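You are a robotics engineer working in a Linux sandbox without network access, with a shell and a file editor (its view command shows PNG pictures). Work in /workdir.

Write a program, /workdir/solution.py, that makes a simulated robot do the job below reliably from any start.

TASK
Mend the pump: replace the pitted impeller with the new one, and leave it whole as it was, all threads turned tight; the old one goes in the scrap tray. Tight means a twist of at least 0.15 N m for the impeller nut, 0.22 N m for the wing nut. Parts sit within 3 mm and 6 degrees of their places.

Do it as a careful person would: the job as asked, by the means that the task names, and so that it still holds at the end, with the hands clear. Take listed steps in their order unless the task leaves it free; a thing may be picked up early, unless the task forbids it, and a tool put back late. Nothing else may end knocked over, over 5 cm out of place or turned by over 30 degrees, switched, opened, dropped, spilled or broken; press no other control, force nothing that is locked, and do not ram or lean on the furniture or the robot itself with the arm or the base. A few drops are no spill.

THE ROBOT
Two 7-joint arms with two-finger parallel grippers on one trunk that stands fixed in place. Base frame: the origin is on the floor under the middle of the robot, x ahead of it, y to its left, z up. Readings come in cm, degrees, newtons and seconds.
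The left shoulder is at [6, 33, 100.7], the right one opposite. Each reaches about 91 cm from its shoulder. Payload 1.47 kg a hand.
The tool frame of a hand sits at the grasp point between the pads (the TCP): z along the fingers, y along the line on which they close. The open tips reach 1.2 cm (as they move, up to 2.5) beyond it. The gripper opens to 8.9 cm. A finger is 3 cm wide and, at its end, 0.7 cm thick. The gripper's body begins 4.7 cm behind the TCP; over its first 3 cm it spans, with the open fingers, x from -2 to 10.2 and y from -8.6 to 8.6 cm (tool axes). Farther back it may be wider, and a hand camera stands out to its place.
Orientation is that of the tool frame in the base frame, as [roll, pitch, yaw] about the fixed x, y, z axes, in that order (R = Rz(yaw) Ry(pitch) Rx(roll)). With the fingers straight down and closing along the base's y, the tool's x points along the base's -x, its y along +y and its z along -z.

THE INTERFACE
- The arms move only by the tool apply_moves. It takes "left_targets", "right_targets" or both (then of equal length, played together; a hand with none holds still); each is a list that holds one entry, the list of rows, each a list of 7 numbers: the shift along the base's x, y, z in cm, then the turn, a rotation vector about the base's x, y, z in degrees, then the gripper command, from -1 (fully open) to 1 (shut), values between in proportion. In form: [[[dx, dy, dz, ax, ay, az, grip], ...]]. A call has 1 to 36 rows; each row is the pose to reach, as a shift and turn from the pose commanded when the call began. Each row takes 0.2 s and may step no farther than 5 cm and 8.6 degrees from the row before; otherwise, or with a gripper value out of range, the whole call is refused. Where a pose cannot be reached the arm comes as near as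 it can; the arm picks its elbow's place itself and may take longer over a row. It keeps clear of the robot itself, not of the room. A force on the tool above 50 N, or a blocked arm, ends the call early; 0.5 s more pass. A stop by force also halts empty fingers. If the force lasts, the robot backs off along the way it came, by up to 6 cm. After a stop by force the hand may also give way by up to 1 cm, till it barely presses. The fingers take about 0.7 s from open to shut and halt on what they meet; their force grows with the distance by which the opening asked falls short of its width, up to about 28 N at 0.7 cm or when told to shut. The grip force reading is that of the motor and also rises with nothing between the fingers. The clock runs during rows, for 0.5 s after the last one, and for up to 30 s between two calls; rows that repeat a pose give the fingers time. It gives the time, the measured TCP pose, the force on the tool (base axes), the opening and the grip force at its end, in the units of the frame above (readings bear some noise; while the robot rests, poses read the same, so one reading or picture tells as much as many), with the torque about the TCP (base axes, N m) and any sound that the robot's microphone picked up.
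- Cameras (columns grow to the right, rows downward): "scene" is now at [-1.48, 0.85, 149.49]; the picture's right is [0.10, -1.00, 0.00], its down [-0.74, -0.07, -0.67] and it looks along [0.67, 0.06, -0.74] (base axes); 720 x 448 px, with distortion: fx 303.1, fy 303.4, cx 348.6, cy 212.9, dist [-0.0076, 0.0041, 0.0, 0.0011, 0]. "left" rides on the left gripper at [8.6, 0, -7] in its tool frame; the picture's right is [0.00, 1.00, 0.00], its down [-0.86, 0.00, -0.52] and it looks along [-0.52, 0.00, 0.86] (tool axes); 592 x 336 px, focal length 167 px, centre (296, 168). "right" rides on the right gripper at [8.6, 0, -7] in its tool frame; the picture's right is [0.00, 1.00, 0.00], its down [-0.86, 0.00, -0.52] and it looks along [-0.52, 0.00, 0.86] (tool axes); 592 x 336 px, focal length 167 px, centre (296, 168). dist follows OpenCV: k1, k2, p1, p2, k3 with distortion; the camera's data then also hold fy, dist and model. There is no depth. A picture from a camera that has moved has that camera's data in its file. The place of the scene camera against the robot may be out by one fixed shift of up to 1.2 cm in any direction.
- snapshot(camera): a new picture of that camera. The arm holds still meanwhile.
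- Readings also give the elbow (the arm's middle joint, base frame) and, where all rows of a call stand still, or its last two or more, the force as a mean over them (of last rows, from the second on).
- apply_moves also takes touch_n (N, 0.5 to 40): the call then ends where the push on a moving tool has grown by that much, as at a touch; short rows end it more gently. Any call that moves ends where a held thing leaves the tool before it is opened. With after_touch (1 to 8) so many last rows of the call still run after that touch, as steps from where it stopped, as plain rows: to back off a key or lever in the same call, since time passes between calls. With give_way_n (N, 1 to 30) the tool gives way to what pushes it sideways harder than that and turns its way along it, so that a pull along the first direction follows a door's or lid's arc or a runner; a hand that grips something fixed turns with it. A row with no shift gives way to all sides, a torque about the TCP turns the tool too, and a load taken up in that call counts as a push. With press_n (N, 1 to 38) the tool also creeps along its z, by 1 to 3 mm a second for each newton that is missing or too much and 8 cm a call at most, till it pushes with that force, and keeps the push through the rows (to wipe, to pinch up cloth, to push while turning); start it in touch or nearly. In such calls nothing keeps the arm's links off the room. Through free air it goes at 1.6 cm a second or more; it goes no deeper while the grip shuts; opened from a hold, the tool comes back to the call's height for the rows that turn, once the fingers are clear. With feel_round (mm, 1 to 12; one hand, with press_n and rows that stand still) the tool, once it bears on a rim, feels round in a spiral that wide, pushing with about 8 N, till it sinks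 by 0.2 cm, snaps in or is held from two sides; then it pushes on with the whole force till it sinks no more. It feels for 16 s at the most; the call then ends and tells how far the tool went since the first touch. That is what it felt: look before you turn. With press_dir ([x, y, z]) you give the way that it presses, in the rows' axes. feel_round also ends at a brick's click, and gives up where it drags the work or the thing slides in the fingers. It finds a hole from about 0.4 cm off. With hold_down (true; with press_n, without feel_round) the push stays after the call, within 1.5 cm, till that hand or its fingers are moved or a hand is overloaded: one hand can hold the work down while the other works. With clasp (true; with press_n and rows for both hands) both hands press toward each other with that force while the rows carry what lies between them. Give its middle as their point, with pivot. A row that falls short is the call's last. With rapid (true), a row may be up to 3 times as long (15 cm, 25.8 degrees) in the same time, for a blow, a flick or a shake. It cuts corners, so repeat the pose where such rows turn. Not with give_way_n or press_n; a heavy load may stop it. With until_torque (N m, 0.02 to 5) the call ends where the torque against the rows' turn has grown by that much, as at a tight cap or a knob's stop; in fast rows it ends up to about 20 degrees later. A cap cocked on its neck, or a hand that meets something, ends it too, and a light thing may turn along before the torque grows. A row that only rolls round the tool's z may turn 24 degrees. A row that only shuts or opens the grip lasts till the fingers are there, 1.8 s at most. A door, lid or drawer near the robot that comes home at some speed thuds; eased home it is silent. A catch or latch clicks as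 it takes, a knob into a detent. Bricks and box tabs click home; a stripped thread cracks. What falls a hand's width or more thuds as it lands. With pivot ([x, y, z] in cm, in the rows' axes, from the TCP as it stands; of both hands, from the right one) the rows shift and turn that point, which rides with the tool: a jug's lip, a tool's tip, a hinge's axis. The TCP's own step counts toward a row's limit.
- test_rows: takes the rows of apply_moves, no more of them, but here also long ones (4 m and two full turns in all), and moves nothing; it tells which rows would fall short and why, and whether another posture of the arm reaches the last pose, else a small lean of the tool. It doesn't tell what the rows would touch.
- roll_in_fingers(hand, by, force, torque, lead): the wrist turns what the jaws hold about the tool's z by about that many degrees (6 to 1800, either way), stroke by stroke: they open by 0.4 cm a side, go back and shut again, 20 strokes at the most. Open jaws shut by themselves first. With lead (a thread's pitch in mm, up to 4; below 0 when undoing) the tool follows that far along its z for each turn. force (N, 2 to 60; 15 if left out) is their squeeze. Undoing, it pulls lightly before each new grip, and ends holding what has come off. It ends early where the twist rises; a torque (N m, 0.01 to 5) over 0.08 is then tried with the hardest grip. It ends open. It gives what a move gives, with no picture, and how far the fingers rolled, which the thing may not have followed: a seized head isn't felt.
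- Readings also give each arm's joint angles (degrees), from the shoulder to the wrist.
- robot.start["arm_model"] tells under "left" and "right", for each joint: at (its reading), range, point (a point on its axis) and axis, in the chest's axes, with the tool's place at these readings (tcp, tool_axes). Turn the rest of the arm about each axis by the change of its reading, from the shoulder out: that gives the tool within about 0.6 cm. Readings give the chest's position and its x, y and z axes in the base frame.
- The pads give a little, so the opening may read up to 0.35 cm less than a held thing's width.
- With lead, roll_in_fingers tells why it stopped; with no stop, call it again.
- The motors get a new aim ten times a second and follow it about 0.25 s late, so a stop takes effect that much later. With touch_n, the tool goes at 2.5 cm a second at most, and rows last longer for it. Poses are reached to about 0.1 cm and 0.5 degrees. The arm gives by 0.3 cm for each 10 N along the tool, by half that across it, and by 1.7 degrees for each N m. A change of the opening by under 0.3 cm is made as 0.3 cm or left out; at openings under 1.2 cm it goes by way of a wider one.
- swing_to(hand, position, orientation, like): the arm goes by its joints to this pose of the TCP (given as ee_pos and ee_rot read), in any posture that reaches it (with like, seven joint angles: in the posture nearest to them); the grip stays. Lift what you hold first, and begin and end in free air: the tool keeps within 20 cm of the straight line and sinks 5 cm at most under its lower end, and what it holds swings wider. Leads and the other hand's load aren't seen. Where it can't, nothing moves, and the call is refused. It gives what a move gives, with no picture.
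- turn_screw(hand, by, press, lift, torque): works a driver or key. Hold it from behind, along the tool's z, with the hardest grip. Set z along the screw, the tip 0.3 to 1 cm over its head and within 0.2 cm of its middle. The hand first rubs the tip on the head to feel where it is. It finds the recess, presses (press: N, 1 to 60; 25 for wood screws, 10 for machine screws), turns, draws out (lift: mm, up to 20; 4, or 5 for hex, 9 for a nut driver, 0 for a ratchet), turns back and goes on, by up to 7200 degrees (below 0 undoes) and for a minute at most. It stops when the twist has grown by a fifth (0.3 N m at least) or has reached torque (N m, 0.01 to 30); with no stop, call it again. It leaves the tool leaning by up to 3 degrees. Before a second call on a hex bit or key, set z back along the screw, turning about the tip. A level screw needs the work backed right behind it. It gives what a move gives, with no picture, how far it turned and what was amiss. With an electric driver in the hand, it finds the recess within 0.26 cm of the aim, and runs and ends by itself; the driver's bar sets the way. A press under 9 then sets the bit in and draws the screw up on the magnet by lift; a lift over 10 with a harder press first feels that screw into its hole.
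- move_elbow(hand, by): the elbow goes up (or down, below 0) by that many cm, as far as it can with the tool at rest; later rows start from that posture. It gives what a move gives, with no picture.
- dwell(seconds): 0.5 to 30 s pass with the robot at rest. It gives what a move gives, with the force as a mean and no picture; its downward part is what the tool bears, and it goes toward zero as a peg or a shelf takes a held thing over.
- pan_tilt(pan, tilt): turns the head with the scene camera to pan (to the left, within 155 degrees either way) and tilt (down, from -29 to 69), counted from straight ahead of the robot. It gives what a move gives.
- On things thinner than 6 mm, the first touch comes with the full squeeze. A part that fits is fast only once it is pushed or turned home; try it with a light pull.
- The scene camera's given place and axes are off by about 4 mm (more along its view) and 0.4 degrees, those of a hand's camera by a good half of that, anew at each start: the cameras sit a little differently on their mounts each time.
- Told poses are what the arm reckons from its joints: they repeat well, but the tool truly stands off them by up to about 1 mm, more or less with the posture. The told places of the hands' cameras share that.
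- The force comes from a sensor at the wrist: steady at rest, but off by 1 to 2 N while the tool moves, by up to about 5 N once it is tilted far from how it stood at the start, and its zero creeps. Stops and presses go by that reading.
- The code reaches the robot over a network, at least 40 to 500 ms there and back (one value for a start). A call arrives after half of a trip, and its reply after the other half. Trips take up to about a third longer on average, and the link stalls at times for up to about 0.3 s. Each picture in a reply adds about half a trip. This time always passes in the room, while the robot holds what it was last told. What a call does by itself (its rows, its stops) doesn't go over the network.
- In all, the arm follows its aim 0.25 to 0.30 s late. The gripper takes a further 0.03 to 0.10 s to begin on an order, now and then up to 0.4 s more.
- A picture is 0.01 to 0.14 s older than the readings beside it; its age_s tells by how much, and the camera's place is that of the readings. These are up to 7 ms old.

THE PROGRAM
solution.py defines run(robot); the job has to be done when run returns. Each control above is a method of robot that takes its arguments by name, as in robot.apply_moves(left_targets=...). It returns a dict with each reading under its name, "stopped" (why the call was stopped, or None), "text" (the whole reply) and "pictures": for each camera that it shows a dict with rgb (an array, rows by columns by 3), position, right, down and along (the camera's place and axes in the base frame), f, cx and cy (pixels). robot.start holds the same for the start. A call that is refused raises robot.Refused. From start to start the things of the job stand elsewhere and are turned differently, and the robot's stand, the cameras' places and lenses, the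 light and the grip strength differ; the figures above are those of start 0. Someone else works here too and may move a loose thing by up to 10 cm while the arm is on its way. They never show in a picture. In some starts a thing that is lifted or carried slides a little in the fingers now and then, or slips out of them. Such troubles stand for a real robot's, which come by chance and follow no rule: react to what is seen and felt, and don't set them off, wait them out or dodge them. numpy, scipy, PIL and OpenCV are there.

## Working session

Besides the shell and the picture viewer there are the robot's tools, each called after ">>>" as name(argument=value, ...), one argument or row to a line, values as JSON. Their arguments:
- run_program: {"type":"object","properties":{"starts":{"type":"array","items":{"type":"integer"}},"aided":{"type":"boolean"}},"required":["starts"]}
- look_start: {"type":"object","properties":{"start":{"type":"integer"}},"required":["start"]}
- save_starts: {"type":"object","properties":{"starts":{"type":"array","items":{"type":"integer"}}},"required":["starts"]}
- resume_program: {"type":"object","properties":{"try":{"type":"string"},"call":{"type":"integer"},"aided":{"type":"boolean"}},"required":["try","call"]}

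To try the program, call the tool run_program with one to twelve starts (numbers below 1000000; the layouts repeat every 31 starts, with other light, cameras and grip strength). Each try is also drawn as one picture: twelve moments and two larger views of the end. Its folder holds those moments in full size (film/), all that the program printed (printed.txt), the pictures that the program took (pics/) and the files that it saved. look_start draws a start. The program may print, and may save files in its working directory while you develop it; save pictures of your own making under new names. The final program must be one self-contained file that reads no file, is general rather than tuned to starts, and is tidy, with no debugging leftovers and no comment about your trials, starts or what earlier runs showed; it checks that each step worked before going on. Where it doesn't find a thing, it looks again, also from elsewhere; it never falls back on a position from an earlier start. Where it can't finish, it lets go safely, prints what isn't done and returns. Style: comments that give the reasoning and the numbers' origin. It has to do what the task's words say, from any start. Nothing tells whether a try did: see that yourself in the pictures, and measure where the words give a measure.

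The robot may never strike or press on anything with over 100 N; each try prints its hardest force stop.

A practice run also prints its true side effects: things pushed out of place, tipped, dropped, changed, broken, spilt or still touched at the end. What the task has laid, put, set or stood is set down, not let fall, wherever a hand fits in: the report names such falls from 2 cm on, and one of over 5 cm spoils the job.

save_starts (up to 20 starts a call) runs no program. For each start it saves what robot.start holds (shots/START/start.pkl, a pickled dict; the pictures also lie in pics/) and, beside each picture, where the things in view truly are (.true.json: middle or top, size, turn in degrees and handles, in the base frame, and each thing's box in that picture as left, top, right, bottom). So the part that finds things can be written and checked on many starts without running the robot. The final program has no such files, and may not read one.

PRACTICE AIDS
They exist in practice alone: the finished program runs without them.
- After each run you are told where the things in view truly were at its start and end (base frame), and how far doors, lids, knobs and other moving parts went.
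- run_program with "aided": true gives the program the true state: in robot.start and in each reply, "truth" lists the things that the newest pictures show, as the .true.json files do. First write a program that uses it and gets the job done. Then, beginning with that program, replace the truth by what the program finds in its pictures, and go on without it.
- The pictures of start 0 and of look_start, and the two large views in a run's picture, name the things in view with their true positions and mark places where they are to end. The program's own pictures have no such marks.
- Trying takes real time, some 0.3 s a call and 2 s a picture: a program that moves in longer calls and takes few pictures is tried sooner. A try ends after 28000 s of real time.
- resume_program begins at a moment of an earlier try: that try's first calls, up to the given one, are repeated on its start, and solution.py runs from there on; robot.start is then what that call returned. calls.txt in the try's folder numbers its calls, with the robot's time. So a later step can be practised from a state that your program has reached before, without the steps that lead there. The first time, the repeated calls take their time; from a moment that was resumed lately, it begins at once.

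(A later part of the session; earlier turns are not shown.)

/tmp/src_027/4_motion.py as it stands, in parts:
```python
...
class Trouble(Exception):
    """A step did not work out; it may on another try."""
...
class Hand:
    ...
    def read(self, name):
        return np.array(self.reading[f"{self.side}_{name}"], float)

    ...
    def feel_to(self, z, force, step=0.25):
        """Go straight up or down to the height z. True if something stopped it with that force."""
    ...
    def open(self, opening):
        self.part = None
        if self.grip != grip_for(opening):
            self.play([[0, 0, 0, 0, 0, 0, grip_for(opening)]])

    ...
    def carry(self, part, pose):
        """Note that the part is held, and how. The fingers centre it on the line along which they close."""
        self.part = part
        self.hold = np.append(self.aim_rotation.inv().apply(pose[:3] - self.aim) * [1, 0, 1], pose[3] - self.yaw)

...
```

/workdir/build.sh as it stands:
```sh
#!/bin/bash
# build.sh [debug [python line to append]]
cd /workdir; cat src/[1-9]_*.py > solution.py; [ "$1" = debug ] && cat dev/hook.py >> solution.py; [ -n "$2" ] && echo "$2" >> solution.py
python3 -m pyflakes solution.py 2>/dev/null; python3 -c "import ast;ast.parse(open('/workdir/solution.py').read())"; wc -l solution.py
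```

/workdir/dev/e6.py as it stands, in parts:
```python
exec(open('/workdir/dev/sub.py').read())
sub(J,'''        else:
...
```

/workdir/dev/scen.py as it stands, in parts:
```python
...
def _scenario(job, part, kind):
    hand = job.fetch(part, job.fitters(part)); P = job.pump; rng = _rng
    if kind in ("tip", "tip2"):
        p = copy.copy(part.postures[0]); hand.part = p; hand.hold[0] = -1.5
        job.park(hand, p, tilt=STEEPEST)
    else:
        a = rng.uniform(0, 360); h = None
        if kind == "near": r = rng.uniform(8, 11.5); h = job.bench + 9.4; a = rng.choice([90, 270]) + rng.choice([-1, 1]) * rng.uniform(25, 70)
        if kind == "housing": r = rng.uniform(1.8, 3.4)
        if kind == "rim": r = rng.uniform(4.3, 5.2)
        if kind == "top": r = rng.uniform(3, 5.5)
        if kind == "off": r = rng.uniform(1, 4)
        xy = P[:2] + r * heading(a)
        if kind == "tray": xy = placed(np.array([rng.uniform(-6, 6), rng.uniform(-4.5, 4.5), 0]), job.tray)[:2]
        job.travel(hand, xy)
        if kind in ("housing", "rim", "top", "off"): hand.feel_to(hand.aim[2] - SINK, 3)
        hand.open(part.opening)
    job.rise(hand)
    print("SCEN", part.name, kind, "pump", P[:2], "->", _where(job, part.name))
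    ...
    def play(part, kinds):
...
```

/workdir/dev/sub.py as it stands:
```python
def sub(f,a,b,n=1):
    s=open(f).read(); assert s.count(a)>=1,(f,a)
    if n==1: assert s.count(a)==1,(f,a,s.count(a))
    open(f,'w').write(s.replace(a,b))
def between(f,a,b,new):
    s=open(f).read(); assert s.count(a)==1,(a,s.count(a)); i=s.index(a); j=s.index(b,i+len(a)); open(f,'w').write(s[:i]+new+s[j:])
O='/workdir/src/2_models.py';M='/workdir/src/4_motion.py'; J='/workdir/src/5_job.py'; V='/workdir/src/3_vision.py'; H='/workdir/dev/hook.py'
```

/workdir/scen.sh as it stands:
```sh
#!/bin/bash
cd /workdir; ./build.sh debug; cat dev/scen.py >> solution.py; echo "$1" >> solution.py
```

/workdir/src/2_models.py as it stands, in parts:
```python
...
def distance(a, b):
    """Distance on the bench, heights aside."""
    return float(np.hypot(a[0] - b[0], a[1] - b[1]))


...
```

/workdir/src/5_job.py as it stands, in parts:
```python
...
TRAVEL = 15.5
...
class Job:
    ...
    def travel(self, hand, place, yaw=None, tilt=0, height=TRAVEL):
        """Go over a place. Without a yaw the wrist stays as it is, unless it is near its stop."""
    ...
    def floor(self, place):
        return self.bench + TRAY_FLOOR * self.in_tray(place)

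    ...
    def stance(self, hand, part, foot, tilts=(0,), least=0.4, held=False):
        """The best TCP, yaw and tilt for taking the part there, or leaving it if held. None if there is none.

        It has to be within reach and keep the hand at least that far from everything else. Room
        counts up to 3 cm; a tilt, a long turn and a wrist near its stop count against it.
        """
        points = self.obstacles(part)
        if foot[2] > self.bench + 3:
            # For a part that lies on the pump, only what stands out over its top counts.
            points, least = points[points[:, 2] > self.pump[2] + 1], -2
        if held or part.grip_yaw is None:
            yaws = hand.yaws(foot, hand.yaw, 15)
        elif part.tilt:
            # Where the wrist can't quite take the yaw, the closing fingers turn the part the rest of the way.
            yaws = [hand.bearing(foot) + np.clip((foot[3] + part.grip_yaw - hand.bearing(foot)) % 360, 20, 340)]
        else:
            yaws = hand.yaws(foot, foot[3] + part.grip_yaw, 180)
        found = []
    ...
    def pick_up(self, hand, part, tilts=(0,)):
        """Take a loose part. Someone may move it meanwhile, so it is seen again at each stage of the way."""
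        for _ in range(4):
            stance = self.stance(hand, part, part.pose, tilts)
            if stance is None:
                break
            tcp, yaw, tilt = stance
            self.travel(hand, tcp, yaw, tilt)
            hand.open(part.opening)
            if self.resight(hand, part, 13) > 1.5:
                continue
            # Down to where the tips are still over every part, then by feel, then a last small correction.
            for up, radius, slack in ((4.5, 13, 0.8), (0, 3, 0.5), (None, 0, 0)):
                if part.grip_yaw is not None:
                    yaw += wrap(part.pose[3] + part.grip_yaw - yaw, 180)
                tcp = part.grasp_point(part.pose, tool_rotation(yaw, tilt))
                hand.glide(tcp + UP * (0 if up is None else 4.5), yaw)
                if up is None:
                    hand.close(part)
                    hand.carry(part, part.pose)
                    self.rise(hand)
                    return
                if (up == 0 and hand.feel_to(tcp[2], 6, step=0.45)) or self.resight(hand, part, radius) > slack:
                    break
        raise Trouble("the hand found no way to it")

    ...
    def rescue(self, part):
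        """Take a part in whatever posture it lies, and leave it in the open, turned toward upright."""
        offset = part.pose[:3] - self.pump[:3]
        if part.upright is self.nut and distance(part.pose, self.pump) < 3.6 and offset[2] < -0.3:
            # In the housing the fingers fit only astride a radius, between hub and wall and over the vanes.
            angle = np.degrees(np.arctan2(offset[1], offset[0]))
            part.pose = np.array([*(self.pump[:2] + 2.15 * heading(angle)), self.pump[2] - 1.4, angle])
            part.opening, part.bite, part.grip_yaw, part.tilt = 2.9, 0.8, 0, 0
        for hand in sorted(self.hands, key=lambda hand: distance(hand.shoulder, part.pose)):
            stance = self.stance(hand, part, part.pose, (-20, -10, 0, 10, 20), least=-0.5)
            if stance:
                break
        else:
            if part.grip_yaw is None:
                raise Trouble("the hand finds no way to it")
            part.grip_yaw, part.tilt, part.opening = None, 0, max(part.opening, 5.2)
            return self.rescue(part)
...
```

>>> run_program(
  starts=[3,10,17,28],
  aided=true,
)

```text
start 3: the program ran to its end; ended at 859 s after 386 calls; force stops 0; side effects: none; picture: runs/029_start3/film.png
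truly, at the start (base frame, cm): new impeller middle [70.8, -10.7, 75.3], turned 76.0 degrees; pump cover middle [68.0, 5.0, 83.2], turned -90.0 degrees; impeller nut middle [68.0, 5.0, 83.2], turned -90.0 degrees; wing nut middle [68.0, 11.8, 83.4], turned -90.0 degrees; wing nut middle [68.0, -1.8, 83.4], turned -90.0 degrees; scrap tray top [68.9, 28.4, 74.4], turned -79.0 degrees; scrap tray middle [68.9, 28.4, 75.5], turned -79.0 degrees
truly, at the end (base frame, cm): new impeller middle [64.0, -18.4, 75.3], turned 78.0 degrees; pump cover middle [68.0, 4.9, 83.2], turned -90.0 degrees; impeller nut middle [68.0, 5.0, 83.2], turned -90.0 degrees; wing nut middle [68.1, -0.6, 83.5], turned -170.0 degrees; wing nut middle [63.8, 4.0, 83.5], turned 146.0 degrees; pitted impeller middle [68.0, 5.0, 81.1], turned -90.0 degrees; scrap tray top [68.9, 28.4, 74.4], turned -79.0 degrees; scrap tray middle [68.9, 28.4, 75.5], turned -79.0 degrees
[#85] SCEN wing nut near pump [67.94  4.99] -> [((68.0, 11.8), 82.3, -90.0, 0), ((78.0, -16.0), 73.9, 113.0, 7), ((78.0, -15.7), 74.0, 114.0, 0)]
[#198] OK wing nut near 0
[#215] SCEN wing nut top pump [67.94  4.99] -> [((63.8, 4.1), 82.3, 146.0, 0), ((68.0, 11.8), 82.3, -90.0, 0)]
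[#233] Trouble wing nut top it slipped out of the fingers
[#250] Trouble wing nut top it slipped out of the fingers
[#267] Trouble wing nut top it slipped out of the fingers
[#269] FAILED wing nut top [((63.8, 4.1), 82.3, 146.0, 0), ((68.0, 11.8), 82.3, -90.0, 0)]
[#327] SCEN wing nut near pump [67.94  4.99] -> [((63.8, 4.1), 82.3, 146.0, 0), ((68.0, -0.5), 82.3, -167.0, 0)]
[#346] Trouble wing nut near it sticks
[#363] Trouble wing nut near it sticks
[#380] Trouble wing nut near it sticks
[#382] FAILED wing nut near [((63.8, 4.0), 82.3, 146.0, 0), ((68.1, -0.7), 82.3, -170.0, 3)]
[#386] END t 858.7

start 10: the program ran to its end; ended at 398 s after 171 calls; force stops 0; side effects: none; picture: runs/029_start10/film.png
truly, at the start (base frame, cm): new impeller middle [68.6, -24.9, 75.3], turned -157.0 degrees; pump cover middle [68.0, 10.0, 83.2], turned -90.0 degrees; wing nut middle [68.0, 16.8, 83.4], turned -90.0 degrees; wing nut middle [68.0, 3.2, 83.4], turned -90.0 degrees; scrap tray top [62.7, 24.8, 74.4], turned -12.0 degrees; scrap tray middle [62.7, 24.8, 75.5], turned -12.0 degrees
truly, at the end (base frame, cm): new impeller middle [68.6, -24.9, 75.3], turned -157.0 degrees; pump cover middle [68.0, 10.0, 83.2], turned -90.0 degrees; impeller nut middle [68.0, 10.0, 83.2], turned -90.0 degrees; wing nut middle [63.9, 16.6, 75.2], turned 26.0 degrees; wing nut middle [64.8, -6.2, 74.7], turned -85.0 degrees; scrap tray top [62.7, 25.0, 74.4], turned -12.0 degrees; scrap tray middle [62.7, 25.0, 75.5], turned -12.0 degrees
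[#72] SETUP FAILED ^^^^^^^^^^^^^^^^^^^^^^^^^^^
  File "solution.py", line 714, in glide
    self.play(rows)
    ~~~~~~~~~^^^^^^
  File "solution.py", line 668, in play
    raise Trouble("it has shifted in the fingers" if self.part else "it slipped out of the fingers")
<run_path>.Trouble: it slipped out of the fingers

[#130] SCEN wing nut near pump [67.93  9.96] -> [((63.9, 16.6), 73.0, 26.0, 66), ((64.8, -6.2), 73.3, -85.0, 97)]
[#148] Trouble wing nut near the hand finds no way to it
[#158] Trouble wing nut near the hand finds no way to it
[#168] Trouble wing nut near the hand finds no way to it
[#170] FAILED wing nut near [((63.9, 16.6), 73.0, 26.0, 66), ((64.8, -6.2), 73.3, -85.0, 97)]
[#171] END t 398.3

start 17: the program ran to its end; ended at 935 s after 398 calls; force stops 0; side effects: pump wing on the floor; picture: runs/029_start17/film.png
truly, at the start (base frame, cm): new impeller middle [60.4, -14.8, 75.3], turned -140.0 degrees; pump cover middle [68.0, -5.0, 83.2], turned -90.0 degrees; wing nut middle [68.0, 1.8, 83.4], turned -90.0 degrees; wing nut middle [68.0, -11.8, 83.4], turned -90.0 degrees; scrap tray top [67.0, 20.4, 74.4], turned -72.0 degrees; scrap tray middle [67.0, 20.4, 75.5], turned -72.0 degrees
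truly, at the end (base frame, cm): new impeller middle [60.4, -14.8, 75.3], turned -140.0 degrees; pump cover middle [68.1, -5.0, 83.2], turned -90.0 degrees; impeller nut middle [68.0, -5.0, 83.2], turned -90.0 degrees; wing nut middle [64.2, -6.9, 83.5], turned 67.0 degrees; scrap tray top [67.0, 20.4, 74.4], turned -72.0 degrees; scrap tray middle [67.0, 20.4, 75.5], turned -72.0 degrees
[#88] SCEN wing nut near pump [68.03 -5.07] -> [((-16.7, 35.9), 0.3, -33.0, 77), ((13.4, 23.1), 2.6, -1.0, 157), ((68.0, 1.8), 82.3, -90.0, 0)]
[#128] Trouble wing nut near it is not to be found
[#169] Trouble wing nut near it is not to be found
[#210] Trouble wing nut near it is not to be found
[#212] FAILED wing nut near [((68.0, 1.8), 82.3, -90.0, 0)]
[#268] SCEN wing nut near pump [68.03 -5.07] -> [((70.4, 4.2), 74.0, 65.0, 0)]
[#323] OK wing nut near 0
[#340] SCEN wing nut top pump [68.03 -5.07] -> [((64.1, -6.9), 82.3, 67.0, 0)]
[#359] Trouble wing nut top it slipped out of the fingers
[#376] Trouble wing nut top it slipped out of the fingers
[#393] Trouble wing nut top it slipped out of the fingers
[#395] FAILED wing nut top [((64.2, -6.9), 82.3, 67.0, 0)]
[#398] END t 934.6

start 28: the program ran to its end; ended at 1064 s after 443 calls; force stops 0; side effects: none; picture: runs/029_start28/film.png
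truly, at the start (base frame, cm): new impeller middle [65.0, -12.6, 75.3], turned 112.0 degrees; pump cover middle [68.0, 0.0, 83.2], turned -90.0 degrees; impeller nut middle [68.0, 0.0, 83.2], turned -90.0 degrees; wing nut middle [68.0, 6.8, 83.4], turned -90.0 degrees; wing nut middle [68.0, -6.8, 83.4], turned -90.0 degrees; scrap tray top [67.2, 25.2, 74.4], turned -77.0 degrees; scrap tray middle [67.2, 25.2, 75.5], turned -77.0 degrees
truly, at the end (base frame, cm): new impeller middle [65.0, -12.6, 75.3], turned 112.0 degrees; pump cover middle [67.9, 0.0, 83.2], turned -90.0 degrees; impeller nut middle [68.0, 0.0, 83.2], turned -90.0 degrees; wing nut middle [55.0, 11.5, 75.1], turned -67.0 degrees; wing nut middle [64.1, 1.6, 83.5], turned -132.0 degrees; scrap tray top [67.3, 25.3, 74.4], turned -77.0 degrees; scrap tray middle [67.3, 25.3, 75.5], turned -77.0 degrees
[#86] SCEN wing nut near pump [68.05 -0.01] -> [((55.8, 19.2), 73.6, 98.0, 97), ((68.0, 6.8), 82.3, -90.0, 0)]
[#155] OK wing nut near 0
[#172] SCEN wing nut top pump [68.05 -0.01] -> [((64.1, 1.6), 82.3, -133.0, 0), ((68.0, 6.8), 82.3, -90.0, 0)]
[#191] Trouble wing nut top it slipped out of the fingers
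[#208] Trouble wing nut top it slipped out of the fingers
[#225] Trouble wing nut top it slipped out of the fingers
[#227] FAILED wing nut top [((64.1, 1.6), 82.3, -133.0, 0), ((68.0, 6.8), 82.3, -90.0, 0)]
[#284] SCEN wing nut near pump [68.05 -0.01] -> [((64.1, 1.6), 82.3, -133.0, 0), ((71.6, 13.2), 73.6, -53.0, 97)]
[#348] OK wing nut near 0
[#365] SCEN wing nut top pump [68.05 -0.01] -> [((64.1, 1.6), 82.3, -133.0, 0), ((71.8, 2.2), 81.7, -47.0, 97)]
[#422] OK wing nut top 0
[#433] SETUP FAILED File "solution.py", line 1634, in play
    try: _scenario(job, part, kind)
         ~~~~~~~~~^^^^^^^^^^^^^^^^^
  File "solution.py", line 1622, in _scenario
    xy = P[:2] + r * heading(a)
                 ^
UnboundLocalError: cannot access local variable 'r' where it is not associated with a value

[#443] END t 1063.8
```

```bash
cd /workdir && cat > dev/e7.py <<'EOF'
exec(open('/workdir/dev/sub.py').read())
sub(J,"points, least = points[points[:, 2] > self.pump[2] + 1], -2","points = points[points[:, 2] > self.pump[2] + 1]")
between(J,"        for hand in sorted(self.hands, key=lambda hand: distance(hand.shoulder, part.pose)):","        hand.carry(part, part.pose)\n        hand.play([[0, 0, 0, 0, 0, 0, 1]])",'''        # Where there is no room for the proper grip, any grip will do to get it into the open. The
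        # hand's outline is generous, so a stance that seems too tight is still worth feeling for.
        anyhow = copy.copy(part)
        anyhow.grip_yaw, anyhow.tilt = None, 0
        anyhow.opening = max(part.opening, 5.2 * (part.upright in self.wing_nuts))
        hands = sorted(self.hands, key=lambda hand: distance(hand.shoulder, part.pose))
        for least, part, hand in itertools.product((0, -0.6, -1.5), (part, anyhow), hands):
            stance = self.stance(hand, part, part.pose, (-20, -10, 0, 10, 20), least)
            if stance:
                break
        else:
            raise Trouble("the hand finds no way to it")
        tcp, yaw, tilt = stance
        self.travel(hand, tcp, yaw, tilt, height=max(TRAVEL, tcp[2] - self.bench + 4.5))
        hand.open(part.opening)
        hand.feel_to(tcp[2], 5)
''')
sub('/workdir/dev/scen.py',"a = rng.uniform(0, 360); h = None","a = rng.uniform(0, 360); h = None; r = 0")
EOF
python3 dev/e7.py; ./scen.sh 'PLAN={"wing":["top","tray"]}; TRIES=3'; cat dev/slips.py; python3 dev/slips.py 024 | cut -c1-220
```

```text
1605 solution.py
import sys,re,glob,os
for r in sorted(sum([glob.glob('/workdir/runs/'+a+'*') for a in sys.argv[1:]],[])):
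    f=r+'/log.txt' if os.path.exists(r+'/log.txt') else r+'/printed.txt'
    L=open(f,errors='ignore').read().split('\n')
    for i,l in enumerate(L):
        if l.startswith('Trouble') and 'slipped' in l:
            j=max(k for k in range(i) if re.match(r'  #\d+ \d+ ',L[k]))
            print(os.path.basename(r),l[20:60]); print('    ',re.sub(r' +',' ',L[j])[:150])
            for k in L[j+1:j+14]:
                if re.match(r'\s+T ',k): print('        ',k.strip())
024_start32 'take off the cover': it slipped out of 
      #110 279 take_off>lift_off>rise l n1 [ 0. 0. 1.85 -0. ] -> [68.08, 10.15, 89.69] [179.9, 0.0, 0.5] F[0.2, -0.1, 0.1] Tz 0.0 w 0.71 g 2.6 q -5 19 stop
         T pump cover [68.0, 9.9] foot 81.4 yaw -90.0 tilt 0
024_start32 'put the pitted impeller in the scrap tr
      #173 422 scrap>lift_off l n9 [0. 0. 3.85 0. ] {'touch_n': 20} -> [68.04, 10.15, 85.09] [179.8, 0.1, -80.5] F[0.7, -0.6, -0.2] Tz -0.01 w 0.75 g 27.8 
         T pitted impeller [68.0, 10.0] foot 79.8 yaw -92.0 tilt 0
024_start32 'fit the new impeller': it slipped out o
      #211 472 put_on>fetch>park>set_down>travel r n7 [-16.3 3.71 0. 0. ] -> [56.47, -14.1, 89.6] [180.0, -0.2, 133.7] F[-0.1, 0.0, -0.4] Tz -0.02 w 0.0 g 
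         T new impeller [56.2, -13.7] foot 74.0 yaw -180.0 tilt 0
024_start33 'tighten the impeller nut': it slipped o
      #223 557 screw_on>fetch>pick_up>rise r n5 [ 0. 0. 12.74 -0. ] -> [53.48, -1.87, 88.72] [179.9, 0.1, 165.1] F[-0.5, -0.2, 0.0] Tz -0.01 w 0.0 g 20.8 q
         T impeller nut [53.6, -1.8] foot 74.0 yaw 42.0 tilt 0
024_start33 'fit the cover': it slipped out of the f
      #314 777 put_on>fetch>pick_up>rise r n5 [ 0. 0. 11.5 -0. ] -> [60.92, -40.96, 88.77] [-179.9, 0.0, -0.2] F[-0.7, 0.2, -0.3] Tz -0.01 w 0.0 g 22.6 q -
         T pump cover [61.6, -40.9] foot 74.0 yaw -89.0 tilt 0
024_start41 'take off a wing nut': it slipped out of
      #56 151 take_off>park>set_down>travel l n18 [ -4.96 -3.38 0. -90. ] -> [59.09, -2.83, 89.53] [-179.9, 0.2, -70.7] F[-0.1, -0.2, 0.5] Tz 0.0 w 0.0 g 2
         T wing nut [60.2, -2.5] foot 74.0 yaw -66.0 tilt 0
         T pitted impeller [68.0, 10.0] foot 79.8 yaw -90.0 tilt 0
024_start41 'take off the cover': it slipped out of 
      #109 291 take_off>lift_off l n5 [0. 0. 2.25 0. ] {'touch_n': 20} -> [68.03, 10.04, 87.74] [180.0, 0.0, 0.4] F[-0.2, -0.1, 0.2] Tz 0.01 w 0.0 g 22.9 q
         T pump cover [68.0, 10.1] foot 81.4 yaw -90.0 tilt 0
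024_start60 'tighten the impeller nut': it slipped o
      #266 567 screw_on>catch_thread>travel r n23 [ 6.51 5.18 0. 116.72] -> [60.01, -11.28, 89.55] [180.0, 0.2, 3.2] F[-0.3, 0.3, 0.2] Tz -0.01 w 0.0 g 22.
         T impeller nut [60.3, -12.1] foot 74.0 yaw 139.0 tilt 0
024_start60 'tighten a wing nut': it slipped out of 
      #437 964 screw_on>fetch>pick_up>rise l n5 [ 0. 0. 12.73 0. ] -> [58.09, 8.5, 89.55] [179.9, 0.0, 83.8] F[-0.1, 0.0, 0.4] Tz -0.01 w 0.0 g 22.3 q 10 1
         T wing nut [59.4, 8.4] foot 74.1 yaw 85.0 tilt 1
         T wing nut [60.1, 8.3] foot 74.0 yaw 83.0 tilt 0
024_start61 'take off the cover': it slipped out of 
      #129 345 take_off>park>set_down r n3 [ 0. 0. -7. 0.] -> [59.53, -44.04, 82.5] [180.0, -0.1, 0.0] F[0.0, 0.3, -0.1] Tz 0.0 w 0.68 g 3.3 q -8 -15 stopp
         T pump cover [59.4, -44.0] foot 74.0 yaw -90.0 tilt 0
024_start61 'put the pitted impeller in the scrap tr
      #179 469 scrap>lift_off l n9 [0. 0. 3.85 0. ] {'touch_n': 20} -> [68.02, 0.03, 85.51] [180.0, -0.1, 31.8] F[-0.1, 0.2, 2.1] Tz 0.0 w 0.0 g 21.5 q 1 6
```

>>> run_program(
  starts=[3,17,28],
  aided=true,
)

```text
start 3: the program ran to its end; ended at 871 s after 417 calls; force stops 0; side effects: none; picture: runs/030_start3/film.png
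truly, at the start (base frame, cm): new impeller middle [70.8, -10.7, 75.3], turned 76.0 degrees; pump cover middle [68.0, 5.0, 83.2], turned -90.0 degrees; impeller nut middle [68.0, 5.0, 83.2], turned -90.0 degrees; wing nut middle [68.0, 11.8, 83.4], turned -90.0 degrees; wing nut middle [68.0, -1.8, 83.4], turned -90.0 degrees; scrap tray top [68.9, 28.4, 74.4], turned -79.0 degrees; scrap tray middle [68.9, 28.4, 75.5], turned -79.0 degrees
truly, at the end (base frame, cm): new impeller middle [70.8, -10.7, 75.3], turned 76.0 degrees; pump cover middle [68.0, 5.0, 83.2], turned -90.0 degrees; impeller nut middle [68.0, 5.0, 83.2], turned -90.0 degrees; wing nut middle [62.6, 44.5, 75.1], turned -89.0 degrees; wing nut middle [55.0, 16.0, 75.1], turned 73.0 degrees; scrap tray top [69.0, 28.2, 74.4], turned -79.0 degrees; scrap tray middle [69.0, 28.2, 75.5], turned -79.0 degrees
[#87] SCEN wing nut top pump [67.93  4.98] -> [((64.0, 2.5), 82.3, 164.0, 0), ((68.0, 11.8), 82.3, -90.0, 0)]
[#144] OK wing nut top 0
[#159] SCEN wing nut tray pump [67.93  4.98] -> [((58.9, 15.5), 73.4, -170.0, 97), ((59.0, 15.5), 73.3, -169.0, 97), ((68.0, 11.8), 82.3, -90.0, 0)]
[#221] OK wing nut tray 0
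[#282] SCEN wing nut top pump [67.93  4.98] -> [((55.0, 16.0), 74.0, 73.0, 0), ((64.3, 4.5), 81.8, 10.0, 26)]
[#335] OK wing nut top 0
[#350] SCEN wing nut tray pump [67.93  4.98] -> [((55.0, 16.0), 74.0, 73.0, 0), ((72.5, 25.3), 73.8, -111.0, 97)]
[#414] OK wing nut tray 0
[#417] END t 870.9

start 17: the program ran to its end; ended at 1209 s after 547 calls; force stops 0; side effects: none; picture: runs/030_start17/film.png
truly, at the start (base frame, cm): new impeller middle [60.4, -14.8, 75.3], turned -140.0 degrees; pump cover middle [68.0, -5.0, 83.2], turned -90.0 degrees; wing nut middle [68.0, 1.8, 83.4], turned -90.0 degrees; wing nut middle [68.0, -11.8, 83.4], turned -90.0 degrees; scrap tray top [67.0, 20.4, 74.4], turned -72.0 degrees; scrap tray middle [67.0, 20.4, 75.5], turned -72.0 degrees
truly, at the end (base frame, cm): new impeller middle [60.4, -14.8, 75.3], turned -140.0 degrees; pump cover middle [68.0, -5.0, 83.2], turned -90.0 degrees; wing nut middle [62.6, 35.5, 75.1], turned -44.0 degrees; wing nut middle [53.5, 17.6, 75.1], turned -161.0 degrees; scrap tray top [67.0, 20.4, 74.4], turned -72.0 degrees; scrap tray middle [67.0, 20.4, 75.5], turned -72.0 degrees
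[#90] SCEN wing nut top pump [68.02 -5.07] -> [((68.0, -1.8), 82.3, -19.0, 0), ((68.0, 1.8), 82.3, -90.0, 0)]
[#160] OK wing nut top 0
[#175] SCEN wing nut tray pump [68.02 -5.07] -> [((59.3, 12.8), 74.0, -162.0, 0), ((68.0, 1.8), 82.3, -90.0, 0)]
[#210] OK wing nut tray 0
[#271] SCEN wing nut top pump [68.02 -5.07] -> [((53.5, 17.6), 74.0, -161.0, 0), ((64.9, -4.7), 82.3, 65.0, 0)]
[#293] Trouble wing nut top it slipped out of the fingers
[#476] OK wing nut top 1
[#491] SCEN wing nut tray pump [68.02 -5.07] -> [((53.5, 17.6), 74.0, -161.0, 0), ((66.5, 18.9), 74.4, -28.0, 0)]
[#544] OK wing nut tray 0
[#547] END t 1209.1

start 28: the program ran to its end; ended at 855 s after 352 calls; force stops 0; side effects: none; picture: runs/030_start28/film.png
truly, at the start (base frame, cm): new impeller middle [65.0, -12.6, 75.3], turned 112.0 degrees; pump cover middle [68.0, 0.0, 83.2], turned -90.0 degrees; impeller nut middle [68.0, 0.0, 83.2], turned -90.0 degrees; wing nut middle [68.0, 6.8, 83.4], turned -90.0 degrees; wing nut middle [68.0, -6.8, 83.4], turned -90.0 degrees; scrap tray top [67.2, 25.2, 74.4], turned -77.0 degrees; scrap tray middle [67.2, 25.2, 75.5], turned -77.0 degrees
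truly, at the end (base frame, cm): new impeller middle [65.0, -12.6, 75.3], turned 112.0 degrees; pump cover middle [68.0, 0.0, 83.2], turned -90.0 degrees; wing nut middle [64.0, 44.4, 75.1], turned -70.0 degrees; wing nut middle [68.1, 0.0, 85.3], turned 105.0 degrees; scrap tray top [67.4, 25.5, 74.4], turned -78.0 degrees; scrap tray middle [67.4, 25.5, 75.5], turned -78.0 degrees
[#88] SCEN wing nut top pump [68.06 -0.01] -> [((68.0, 6.8), 82.3, -90.0, 0), ((68.1, 0.0), 83.8, 105.0, 18)]
[#103] Trouble wing nut top it sticks
[#119] Trouble wing nut top it sticks
[#135] Trouble wing nut top it sticks
[#137] FAILED wing nut top [((68.0, 6.8), 82.3, -90.0, 0), ((68.1, 0.0), 83.8, 105.0, 18)]
[#199] SCEN wing nut top pump [68.06 -0.01] -> [((64.2, -0.7), 82.3, 79.0, 0), ((68.1, 0.0), 83.8, 105.0, 18)]
[#276] OK wing nut top 0
[#291] SCEN wing nut tray pump [68.06 -0.01] -> [((68.1, 0.0), 83.8, 105.0, 18), ((69.2, 28.8), 73.7, 110.0, 97)]
[#349] OK wing nut tray 0
[#352] END t 854.6
```

```bash
cd /workdir && awk '/SCEN wing nut top/{c++} c==2' runs/030_start17/log.txt | grep -n "T wing\|Trouble\|VIEW\|  fit" | head -120 | cut -c1-170; ./scen.sh 'PLAN={"cover":["off","off"],"new":["off","off"]}; TRIES=3; SINK=0.3'
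```

```text
5:  #275 VIEW 56 search>find>examine>look_round
7:  #277 VIEW 57 search>find>examine>look_round
9:  #279 VIEW 58 search>find>examine>look_round
11:  #281 VIEW 59 search>find>examine>look_round
13:      fit v56 wing nut/0 from [ 57.77 -15.6   74.08 -67.5 ] -> [ 57.77 -15.6   74.08 -67.5 ] q 0.00 [ 0.04 -0.04 -0.1   0.05 -0.01 -0.01]
15:      fit v56 wing nut/97 from [ 58.26 -13.49  74.08  15.  ] -> [ 58.26 -13.49  74.08  15.  ] q 0.00 [ 0.04 -0.04 -0.1   0.05 -0.01 -0.01]
17:      fit v56 wing nut/97 from [ 58.17 -14.54  74.08  45.  ] -> [ 58.17 -14.54  74.08  45.  ] q 0.00 [ 0.04 -0.04 -0.1   0.05 -0.01 -0.01]
19:      fit v56 wing nut/97 from [ 57.36 -13.49  74.08 165.  ] -> [ 57.36 -13.49  74.08 165.  ] q 0.00 [ 0.04 -0.04 -0.1   0.05 -0.01 -0.01]
21:      fit v56 wing nut/97 from [ 58.42 -13.24  74.08 300.  ] -> [ 58.42 -13.24  74.08 300.  ] q 0.00 [ 0.04 -0.04 -0.1   0.05 -0.01 -0.01]
23:      fit v56 wing nut/0 from [65.   -4.79 81.98 67.5 ] -> [64.96 -4.74 82.04 64.61] q 0.81 [ 0.03 -0.21 -0.11  0.06  0.01  0.  ]
25:      fit v56 wing nut/97 from [ 65.73  -4.96  81.98 -15.  ] -> [ 65.81  -5.11  82.01 -16.83] q 0.32 [ 0.02 -0.08 -0.04  0.02  0.   -0.  ]
27:      fit v56 wing nut/97 from [ 64.51  -4.14  81.98 120.  ] -> [ 64.48  -4.    82.03 121.35] q 0.23 [-0.01 -0.05 -0.01  0.02 -0.   -0.  ]
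29:      fit v56 wing nut/97 from [ 64.27  -4.63  81.98 165.  ] -> [ 64.14  -4.64  81.99 165.62] q 0.24 [ 0.03  0.    0.   -0.    0.01 -0.  ]
31:      fit v56 wing nut/97 from [ 65.57  -5.44  81.98 300.  ] -> [ 65.6   -5.41  82.04 305.32] q 0.29 [ 0.02 -0.06 -0.02  0.02  0.01  0.  ]
39:            T wing nut [65.0, -4.5] foot 82.3 yaw 63.0 tilt 0
41:            T wing nut [65.0, -4.6] foot 86.3 yaw 63.0 tilt 0
43:            T wing nut [65.0, -4.6] foot 86.7 yaw 63.0 tilt 0
44:  #291 VIEW 60 search>rescue>park>overview
47:            T wing nut [68.5, -18.0] foot 74.9 yaw -13.0 tilt 161
49:            T wing nut [71.4, -13.3] foot 73.5 yaw -59.0 tilt 97
50:Trouble wing nut top it slipped out of the fingers
54:  #297 VIEW 61 search>find>examine>look_round
56:  #299 VIEW 62 search>find>examine>look_round
58:  #301 VIEW 63 search>find>examine>look_round
60:  #303 VIEW 64 search>find>examine>look_round
62:      fit v61 wing nut/0 from [ 71.11 -13.85  74.08 -37.5 ] -> [ 71.13 -13.87  74.08 -34.68] q 0.43 [ 0.06  0.06 -0.   -0.03  0.02  0.01]
64:      fit v61 wing nut/97 from [ 71.6  -13.36  74.08  30.  ] -> [ 71.7  -13.15  74.08  29.19] q 0.94 [ 0.05  0.05  0.01 -0.02  0.03  0.01]
66:      fit v61 wing nut/97 from [ 71.6  -13.44  74.08  45.  ] -> [ 71.7  -13.17  74.08  32.16] q 0.96 [ 0.04  0.06  0.01 -0.02  0.03  0.  ]
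68:      fit v61 wing nut/97 from [ 70.14 -13.36  74.08 210.  ] -> [ 69.98 -13.14  74.08 214.61] q 0.34 [ 0.03  0.04  0.02 -0.02  0.01  0.01]
70:      fit v61 wing nut/97 from [ 70.95 -14.74  74.08 270.  ] -> [ 71.   -14.78  74.08 278.09] q 0.32 [ 0.06  0.04 -0.   -0.02  0.03  0.01]
72:  #305 VIEW 65 search>find>examine>look_round
74:  #307 VIEW 66 search>find>examine>look_round
76:  #309 VIEW 67 search>find>examine>look_round
78:  #311 VIEW 68 search>find>examine>look_round
80:      fit v65 wing nut/0 from [ 71.45 -13.97  74.08 -22.5 ] -> [ 71.26 -13.85  74.08 -22.1 ] q 0.38 [ 0.03  0.14  0.02 -0.05  0.01  0.  ]
82:      fit v65 wing nut/97 from [ 71.77 -13.15  74.08  30.  ] -> [ 71.72 -13.13  74.08  29.09] q 0.95 [ 0.06  0.08  0.   -0.03  0.02  0.  ]
84:      fit v65 wing nut/97 from [ 71.77 -13.27  74.08  45.  ] -> [ 71.72 -13.17  74.08  32.88] q 0.95 [ 0.07  0.08 -0.01 -0.03  0.03  0.  ]
86:      fit v65 wing nut/97 from [ 70.94 -14.29  74.08 195.  ] -> [ 71.11 -14.6   74.08 201.55] q 0.24 [ 0.    0.08  0.   -0.03 -0.    0.  ]
88:      fit v65 wing nut/97 from [ 71.07 -14.48  74.08 270.  ] -> [ 71.07 -14.75  74.08 277.87] q 0.38 [ 0.02  0.09  0.01 -0.04  0.01  0.  ]
95:            T wing nut [71.6, -13.4] foot 73.4 yaw -73.0 tilt 97
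97:            T wing nut [71.6, -13.4] foot 77.2 yaw -72.0 tilt 97
99:            T wing nut [71.5, -13.5] foot 85.9 yaw -72.0 tilt 97
100:  #320 VIEW 69 search>rescue>park>overview
103:            T wing nut [72.0, -21.4] foot 85.9 yaw -72.0 tilt 97
105:            T wing nut [72.1, -21.4] foot 77.8 yaw -72.0 tilt 97
107:            T wing nut [72.0, -21.4] foot 73.4 yaw -72.0 tilt 97
109:            T wing nut [72.0, -21.4] foot 73.4 yaw -73.0 tilt 97
114:  #329 VIEW 70 search>find>examine>look_round
116:  #331 VIEW 71 search>find>examine>look_round
118:  #333 VIEW 72 search>find>examine>look_round
120:  #335 VIEW 73 search>find>examine>look_round
122:      fit v70 wing nut/0 from [ 71.83 -22.04  74.08 -45.  ] -> [ 71.72 -21.96  74.08 -43.91] q 0.37 [ 0.03  0.07 -0.   -0.03  0.01  0.  ]
124:      fit v70 wing nut/97 from [ 72.4  -21.39  74.08  15.  ] -> [ 72.36 -21.37  74.08  17.34] q 0.92 [ 0.06  0.11 -0.   -0.05  0.02  0.  ]
126:      fit v70 wing nut/97 from [ 72.4  -21.55  74.08  45.  ] -> [ 72.37 -21.4   74.08  21.7 ] q 0.90 [ 0.06  0.12 -0.   -0.05  0.03 -0.  ]
128:      fit v70 wing nut/97 from [ 70.94 -21.14  74.08 150.  ] -> [ 70.72 -21.06  74.08 138.3 ] q 0.26 [ 0.05  0.14  0.01 -0.06  0.02  0.  ]
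130:      fit v70 wing nut/97 from [ 71.34 -22.52  74.08 255.  ] -> [ 71.26 -22.69  74.08 263.7 ] q 0.34 [ 0.02  0.05 -0.   -0.02  0.01  0.  ]
138:            T wing nut [72.0, -21.4] foot 77.5 yaw -72.0 tilt 97
140:            T wing nut [72.0, -21.4] foot 86.5 yaw -72.0 tilt 97
141:            T wing nut [72.0, -21.4] foot 86.5 yaw -72.0 tilt 97
142:  #344 VIEW 74 search>rescue>park>overview
145:            T wing nut [72.6, -21.5] foot 86.5 yaw -72.0 tilt 97
147:            T wing nut [72.6, -21.5] foot 77.9 yaw -72.0 tilt 96
149:            T wing nut [72.6, -21.5] foot 73.4 yaw -72.0 tilt 97
155:  #353 VIEW 75 search>find>examine>look_round
157:  #355 VIEW 76 search>find>examine>look_round
159:  #357 VIEW 77 search>find>examine>look_round
161:  #359 VIEW 78 search>find>examine>look_round
163:      fit v75 wing nut/0 from [ 72.51 -22.15  74.08 -37.5 ] -> [ 72.39 -22.04  74.08 -34.44] q 0.41 [ 0.04  0.11  0.   -0.04  0.02  0.  ]
165:      fit v75 wing nut/97 from [ 73.   -21.42  74.08  15.  ] -> [ 72.99 -21.42  74.08  18.07] q 0.92 [ 0.07  0.12 -0.   -0.05  0.03  0.01]
167:      fit v75 wing nut/97 from [ 73.08 -21.58  74.08  45.  ] -> [ 73.   -21.44  74.08  22.33] q 0.86 [ 0.06  0.12 -0.   -0.05  0.03 -0.  ]
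169:      fit v75 wing nut/97 from [ 71.54 -21.01  74.08 135.  ] -> [ 71.34 -21.03  74.08 131.2 ] q 0.29 [ 0.06  0.14  0.02 -0.06  0.02  0.  ]
171:      fit v75 wing nut/97 from [ 72.03 -22.56  74.08 255.  ] -> [ 71.93 -22.75  74.08 262.36] q 0.32 [ 0.02  0.08  0.01 -0.03  0.01  0.  ]
178:            T wing nut [72.7, -21.4] foot 73.5 yaw -71.0 tilt 97
180:            T wing nut [72.7, -21.4] foot 77.4 yaw -71.0 tilt 97
182:            T wing nut [72.7, -21.4] foot 86.5 yaw -71.0 tilt 97
183:  #368 VIEW 79 search>rescue>park>overview
187:            T wing nut [72.7, -21.5] foot 77.9 yaw -71.0 tilt 97
189:            T wing nut [72.7, -21.5] foot 73.5 yaw -71.0 tilt 97
195:  #377 VIEW 80 search>find>examine>look_round
197:  #379 VIEW 81 search>find>examine>look_round
199:  #381 VIEW 82 search>find>examine>look_round
201:  #383 VIEW 83 search>find>examine>look_round
203:      fit v80 wing nut/0 from [ 72.59 -22.07  74.08 -37.5 ] -> [ 72.46 -22.01  74.08 -34.17] q 0.40 [ 0.04  0.1   0.   -0.04  0.02  0.  ]
205:      fit v80 wing nut/97 from [ 73.08 -21.42  74.08  15.  ] -> [ 73.08 -21.39  74.08  18.37] q 0.93 [ 0.06  0.12 -0.01 -0.05  0.02  0.01]
207:      fit v80 wing nut/97 from [ 73.16 -21.5   74.08  45.  ] -> [ 73.08 -21.42  74.08  22.56] q 0.90 [ 0.07  0.12 -0.01 -0.05  0.03 -0.  ]
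209:      fit v80 wing nut/97 from [ 71.62 -21.18  74.08 150.  ] -> [ 71.44 -21.12  74.08 138.38] q 0.24 [ 0.04  0.15  0.02 -0.07  0.02  0.  ]
211:      fit v80 wing nut/97 from [ 72.11 -22.56  74.08 255.  ] -> [ 72.06 -22.75  74.08 263.38] q 0.30 [ 0.02  0.09  0.01 -0.04  0.01  0.  ]
218:            T wing nut [72.9, -21.0] foot 73.6 yaw -38.0 tilt 94
220:            T wing nut [72.9, -21.0] foot 77.5 yaw -38.0 tilt 94
222:            T wing nut [72.9, -21.0] foot 86.5 yaw -38.0 tilt 94
223:  #392 VIEW 84 search>rescue>park>overview
226:            T wing nut [72.8, -21.1] foot 86.5 yaw -38.0 tilt 94
228:            T wing nut [72.8, -21.2] foot 78.0 yaw -38.0 tilt 94
230:            T wing nut [72.8, -21.2] foot 73.6 yaw -38.0 tilt 94
232:            T wing nut [72.9, -21.3] foot 73.6 yaw -38.0 tilt 97
237:  #401 VIEW 85 search>find>examine>look_round
239:  #403 VIEW 86 search>find>examine>look_round
241:  #405 VIEW 87 search>find>examine>look_round
243:  #407 VIEW 88 search>find>examine>look_round
245:      fit v85 wing nut/0 from [ 72.43 -21.34  74.08 -67.5 ] -> [ 72.4  -21.37  74.08 -72.89] q 0.34 [ 0.06  0.14  0.01 -0.06  0.03  0.  ]
247:      fit v85 wing nut/97 from [ 73.08 -20.93  74.08  30.  ] -> [ 73.12 -21.02  74.08  49.11] q 0.94 [ 0.05  0.14 -0.   -0.06  0.02  0.01]
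249:      fit v85 wing nut/97 from [ 73.08 -21.01  74.08  45.  ] -> [ 73.13 -21.03  74.08  50.94] q 0.94 [ 0.04  0.13 -0.   -0.05  0.02  0.  ]
251:      fit v85 wing nut/97 from [ 71.78 -21.58  74.08 180.  ] -> [ 71.6  -21.63  74.08 169.62] q 0.27 [ 0.01  0.1   0.01 -0.04  0.01 -0.  ]
253:      fit v85 wing nut/97 from [ 72.84 -22.48  74.08 285.  ] -> [ 72.87 -22.69  74.08 294.48] q 0.28 [ 0.03  0.11  0.01 -0.05  0.01  0.01]
259:            T wing nut [73.8, -20.9] foot 73.0 yaw -63.0 tilt 64
261:            T wing nut [73.6, -21.0] foot 76.5 yaw -64.0 tilt 64
263:            T wing nut [73.6, -21.0] foot 85.2 yaw -64.0 tilt 64
264:  #415 VIEW 89 search>rescue>park>overview
267:            T wing nut [68.2, -28.1] foot 90.3 yaw -122.0 tilt 78
270:            T wing nut [70.2, -27.7] foot 86.7 yaw -64.0 tilt 44
272:            T wing nut [70.2, -27.6] foot 78.2 yaw -64.0 tilt 44
274:            T wing nut [70.2, -27.7] foot 73.5 yaw -64.0 tilt 44
276:            T wing nut [70.0, -26.5] foot 74.0 yaw -66.0 tilt 0
282:  #427 VIEW 90 search>find>examine>look_round
284:  #429 VIEW 91 search>find>examine>look_round
286:  #431 VIEW 92 search>find>examine>look_round
288:  #433 VIEW 93 search>find>examine>look_round
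290:      fit v90 wing nut/0 from [ 69.95 -26.63  74.08 -67.5 ] -> [ 69.91 -26.62  74.08 -67.14] q 0.77 [ 0.04  0.14 -0.02 -0.06  0.02  0.  ]
292:      fit v90 wing nut/97 from [ 70.52 -26.39  74.08  30.  ] -> [ 70.67 -26.37  74.08  36.35] q 0.32 [ 0.04  0.16  0.01 -0.07  0.02  0.  ]
294:      fit v90 wing nut/97 from [ 70.6  -26.39  74.08  45.  ] -> [ 70.72 -26.32  74.08  49.53] q 0.37 [ 0.05  0.11  0.   -0.04  0.02  0.  ]
1605 solution.py
```

>>> run_program(
  starts=[3,17,28],
  aided=true,
)

```text
start 3: the program ran to its end; ended at 1385 s after 559 calls; force stops 0; side effects: pump cover on the floor; picture: runs/031_start3/film.png
truly, at the start (base frame, cm): new impeller middle [70.8, -10.7, 75.3], turned 76.0 degrees; pump cover middle [68.0, 5.0, 83.2], turned -90.0 degrees; impeller nut middle [68.0, 5.0, 83.2], turned -90.0 degrees; wing nut middle [68.0, 11.8, 83.4], turned -90.0 degrees; wing nut middle [68.0, -1.8, 83.4], turned -90.0 degrees; scrap tray top [68.9, 28.4, 74.4], turned -79.0 degrees; scrap tray middle [68.9, 28.4, 75.5], turned -79.0 degrees
truly, at the end (base frame, cm): new impeller middle [55.0, -0.5, 75.3], turned -62.0 degrees; pump cover middle [32.7, -5.1, 1.8], turned -137.0 degrees; impeller nut middle [53.5, 8.5, 74.8], turned 62.0 degrees; wing nut middle [58.1, 19.1, 75.1], turned -173.0 degrees; wing nut middle [59.5, -9.5, 75.1], turned 157.0 degrees; pitted impeller middle [69.0, 28.4, 75.7], turned -90.0 degrees; scrap tray top [68.9, 28.4, 74.4], turned -79.0 degrees; scrap tray middle [68.9, 28.4, 75.5], turned -79.0 degrees
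[#183] SCEN cover off pump [67.94  4.98] -> [((56.8, -1.4), 74.0, -93.0, 3), ((56.8, -1.4), 74.0, -93.0, 4)]
[#226] OK cover off 0
[#243] SCEN cover off pump [67.94  4.98] -> [((27.3, 1.5), 2.5, -133.0, 103), ((37.6, -4.2), -1.4, -85.0, 118)]
[#286] Trouble cover off it is not to be found
[#330] Trouble cover off it is not to be found
[#374] Trouble cover off it is not to be found
[#376] FAILED cover off [((32.7, -5.1), 0.0, -137.0, 180)]
[#436] SCEN new impeller off pump [67.94  4.98] -> [((63.3, 3.7), 81.4, 106.0, 0)]
[#489] OK new impeller off 0
[#505] SCEN new impeller off pump [67.94  4.98] -> [((72.6, 6.5), 81.4, -62.0, 0)]
[#557] OK new impeller off 0
[#559] END t 1384.8

start 17: the program ran to its end; ended at 1204 s after 553 calls; force stops 0; side effects: none; picture: runs/031_start17/film.png
truly, at the start (base frame, cm): new impeller middle [60.4, -14.8, 75.3], turned -140.0 degrees; pump cover middle [68.0, -5.0, 83.2], turned -90.0 degrees; wing nut middle [68.0, 1.8, 83.4], turned -90.0 degrees; wing nut middle [68.0, -11.8, 83.4], turned -90.0 degrees; scrap tray top [67.0, 20.4, 74.4], turned -72.0 degrees; scrap tray middle [67.0, 20.4, 75.5], turned -72.0 degrees
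truly, at the end (base frame, cm): new impeller middle [85.5, 0.7, 75.7], turned -45.0 degrees; pump cover middle [67.0, -37.9, 75.8], turned -4.0 degrees; impeller nut middle [53.5, -3.4, 74.8], turned 42.0 degrees; wing nut middle [56.5, 7.1, 75.1], turned 84.0 degrees; wing nut middle [71.6, -21.4, 75.1], turned -34.0 degrees; pitted impeller middle [67.0, 20.3, 75.7], turned -90.0 degrees; scrap tray top [67.0, 20.4, 74.4], turned -72.0 degrees; scrap tray middle [67.0, 20.4, 75.5], turned -72.0 degrees
[#193] SCEN cover off pump [68.02 -5.06] -> [((68.0, -4.6), 81.4, -52.0, 0)]
[#232] OK cover off 0
[#248] SCEN cover off pump [68.02 -5.06] -> [((76.5, -9.5), 72.3, -23.0, 51), ((77.4, -11.5), 71.3, 7.0, 47)]
[#310] OK cover off 0
[#368] SCEN new impeller off pump [68.02 -5.06] -> [((64.2, -7.9), 81.4, -139.0, 0)]
[#419] OK new impeller off 0
[#435] SCEN new impeller off pump [68.02 -5.06] -> [((85.4, 0.7), 72.4, -44.0, 148), ((85.5, 0.7), 72.2, -45.0, 146)]
[#474] Trouble new impeller off it is not to be found
[#512] Trouble new impeller off it is not to be found
[#550] Trouble new impeller off it is not to be found
[#552] FAILED new impeller off [((85.5, 0.7), 72.2, -45.0, 146)]
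[#553] END t 1204.3

start 28: the program ran to its end; ended at 1209 s after 490 calls; force stops 0; side effects: none; picture: runs/031_start28/film.png
truly, at the start (base frame, cm): new impeller middle [65.0, -12.6, 75.3], turned 112.0 degrees; pump cover middle [68.0, 0.0, 83.2], turned -90.0 degrees; impeller nut middle [68.0, 0.0, 83.2], turned -90.0 degrees; wing nut middle [68.0, 6.8, 83.4], turned -90.0 degrees; wing nut middle [68.0, -6.8, 83.4], turned -90.0 degrees; scrap tray top [67.2, 25.2, 74.4], turned -77.0 degrees; scrap tray middle [67.2, 25.2, 75.5], turned -77.0 degrees
truly, at the end (base frame, cm): new impeller middle [51.6, -1.4, 75.3], turned 109.0 degrees; pump cover middle [61.0, -30.5, 75.8], turned -69.0 degrees; impeller nut middle [55.9, -10.7, 74.8], turned 91.0 degrees; wing nut middle [58.0, 13.1, 75.1], turned 84.0 degrees; wing nut middle [74.7, -20.0, 75.1], turned 99.0 degrees; pitted impeller middle [67.4, 25.2, 75.7], turned -90.0 degrees; scrap tray top [67.2, 25.2, 74.4], turned -77.0 degrees; scrap tray middle [67.2, 25.2, 75.5], turned -77.0 degrees
[#186] SCEN cover off pump [68.06 -0.01] -> [((68.3, 0.1), 81.4, -64.0, 0)]
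[#225] OK cover off 0
[#241] SCEN cover off pump [68.06 -0.01] -> [((55.5, -0.9), 74.0, -69.0, 0), ((55.5, -0.9), 74.0, -69.0, 1)]
[#302] OK cover off 0
[#342] SCEN new impeller off pump [68.06 -0.01] -> [((63.7, 1.7), 81.4, 125.0, 0)]
[#408] OK new impeller off 0
[#424] SCEN new impeller off pump [68.06 -0.01] -> [((51.5, -1.5), 74.2, 107.0, 178), ((51.5, -1.4), 73.9, 109.0, 177)]
[#449] Trouble new impeller off it slipped out of the fingers
[#467] Trouble new impeller off it slipped out of the fingers
[#485] Trouble new impeller off it slipped out of the fingers
[#487] FAILED new impeller off [((51.6, -1.4), 74.0, 109.0, 180)]
[#490] END t 1209.1
```

```bash
cd /workdir && cat > dev/e8.py <<'EOF'
exec(open('/workdir/dev/sub.py').read())
between(J,"        # A centimetre more room, up to 5,","        costs = (np.linalg",'''        # A centimetre more room is worth a way that is 4 cm longer: up to 5, or to the hand's half width
        # for a part that may need any grip. From near the edge, what falls may end on the floor.
        margins = np.minimum(room - part.shape.radius, 5 if part is part.upright else 9)
''')
EOF
python3 dev/e8.py; ./build.sh debug; cp -r src /tmp/src_032
```

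```text
1605 solution.py
```

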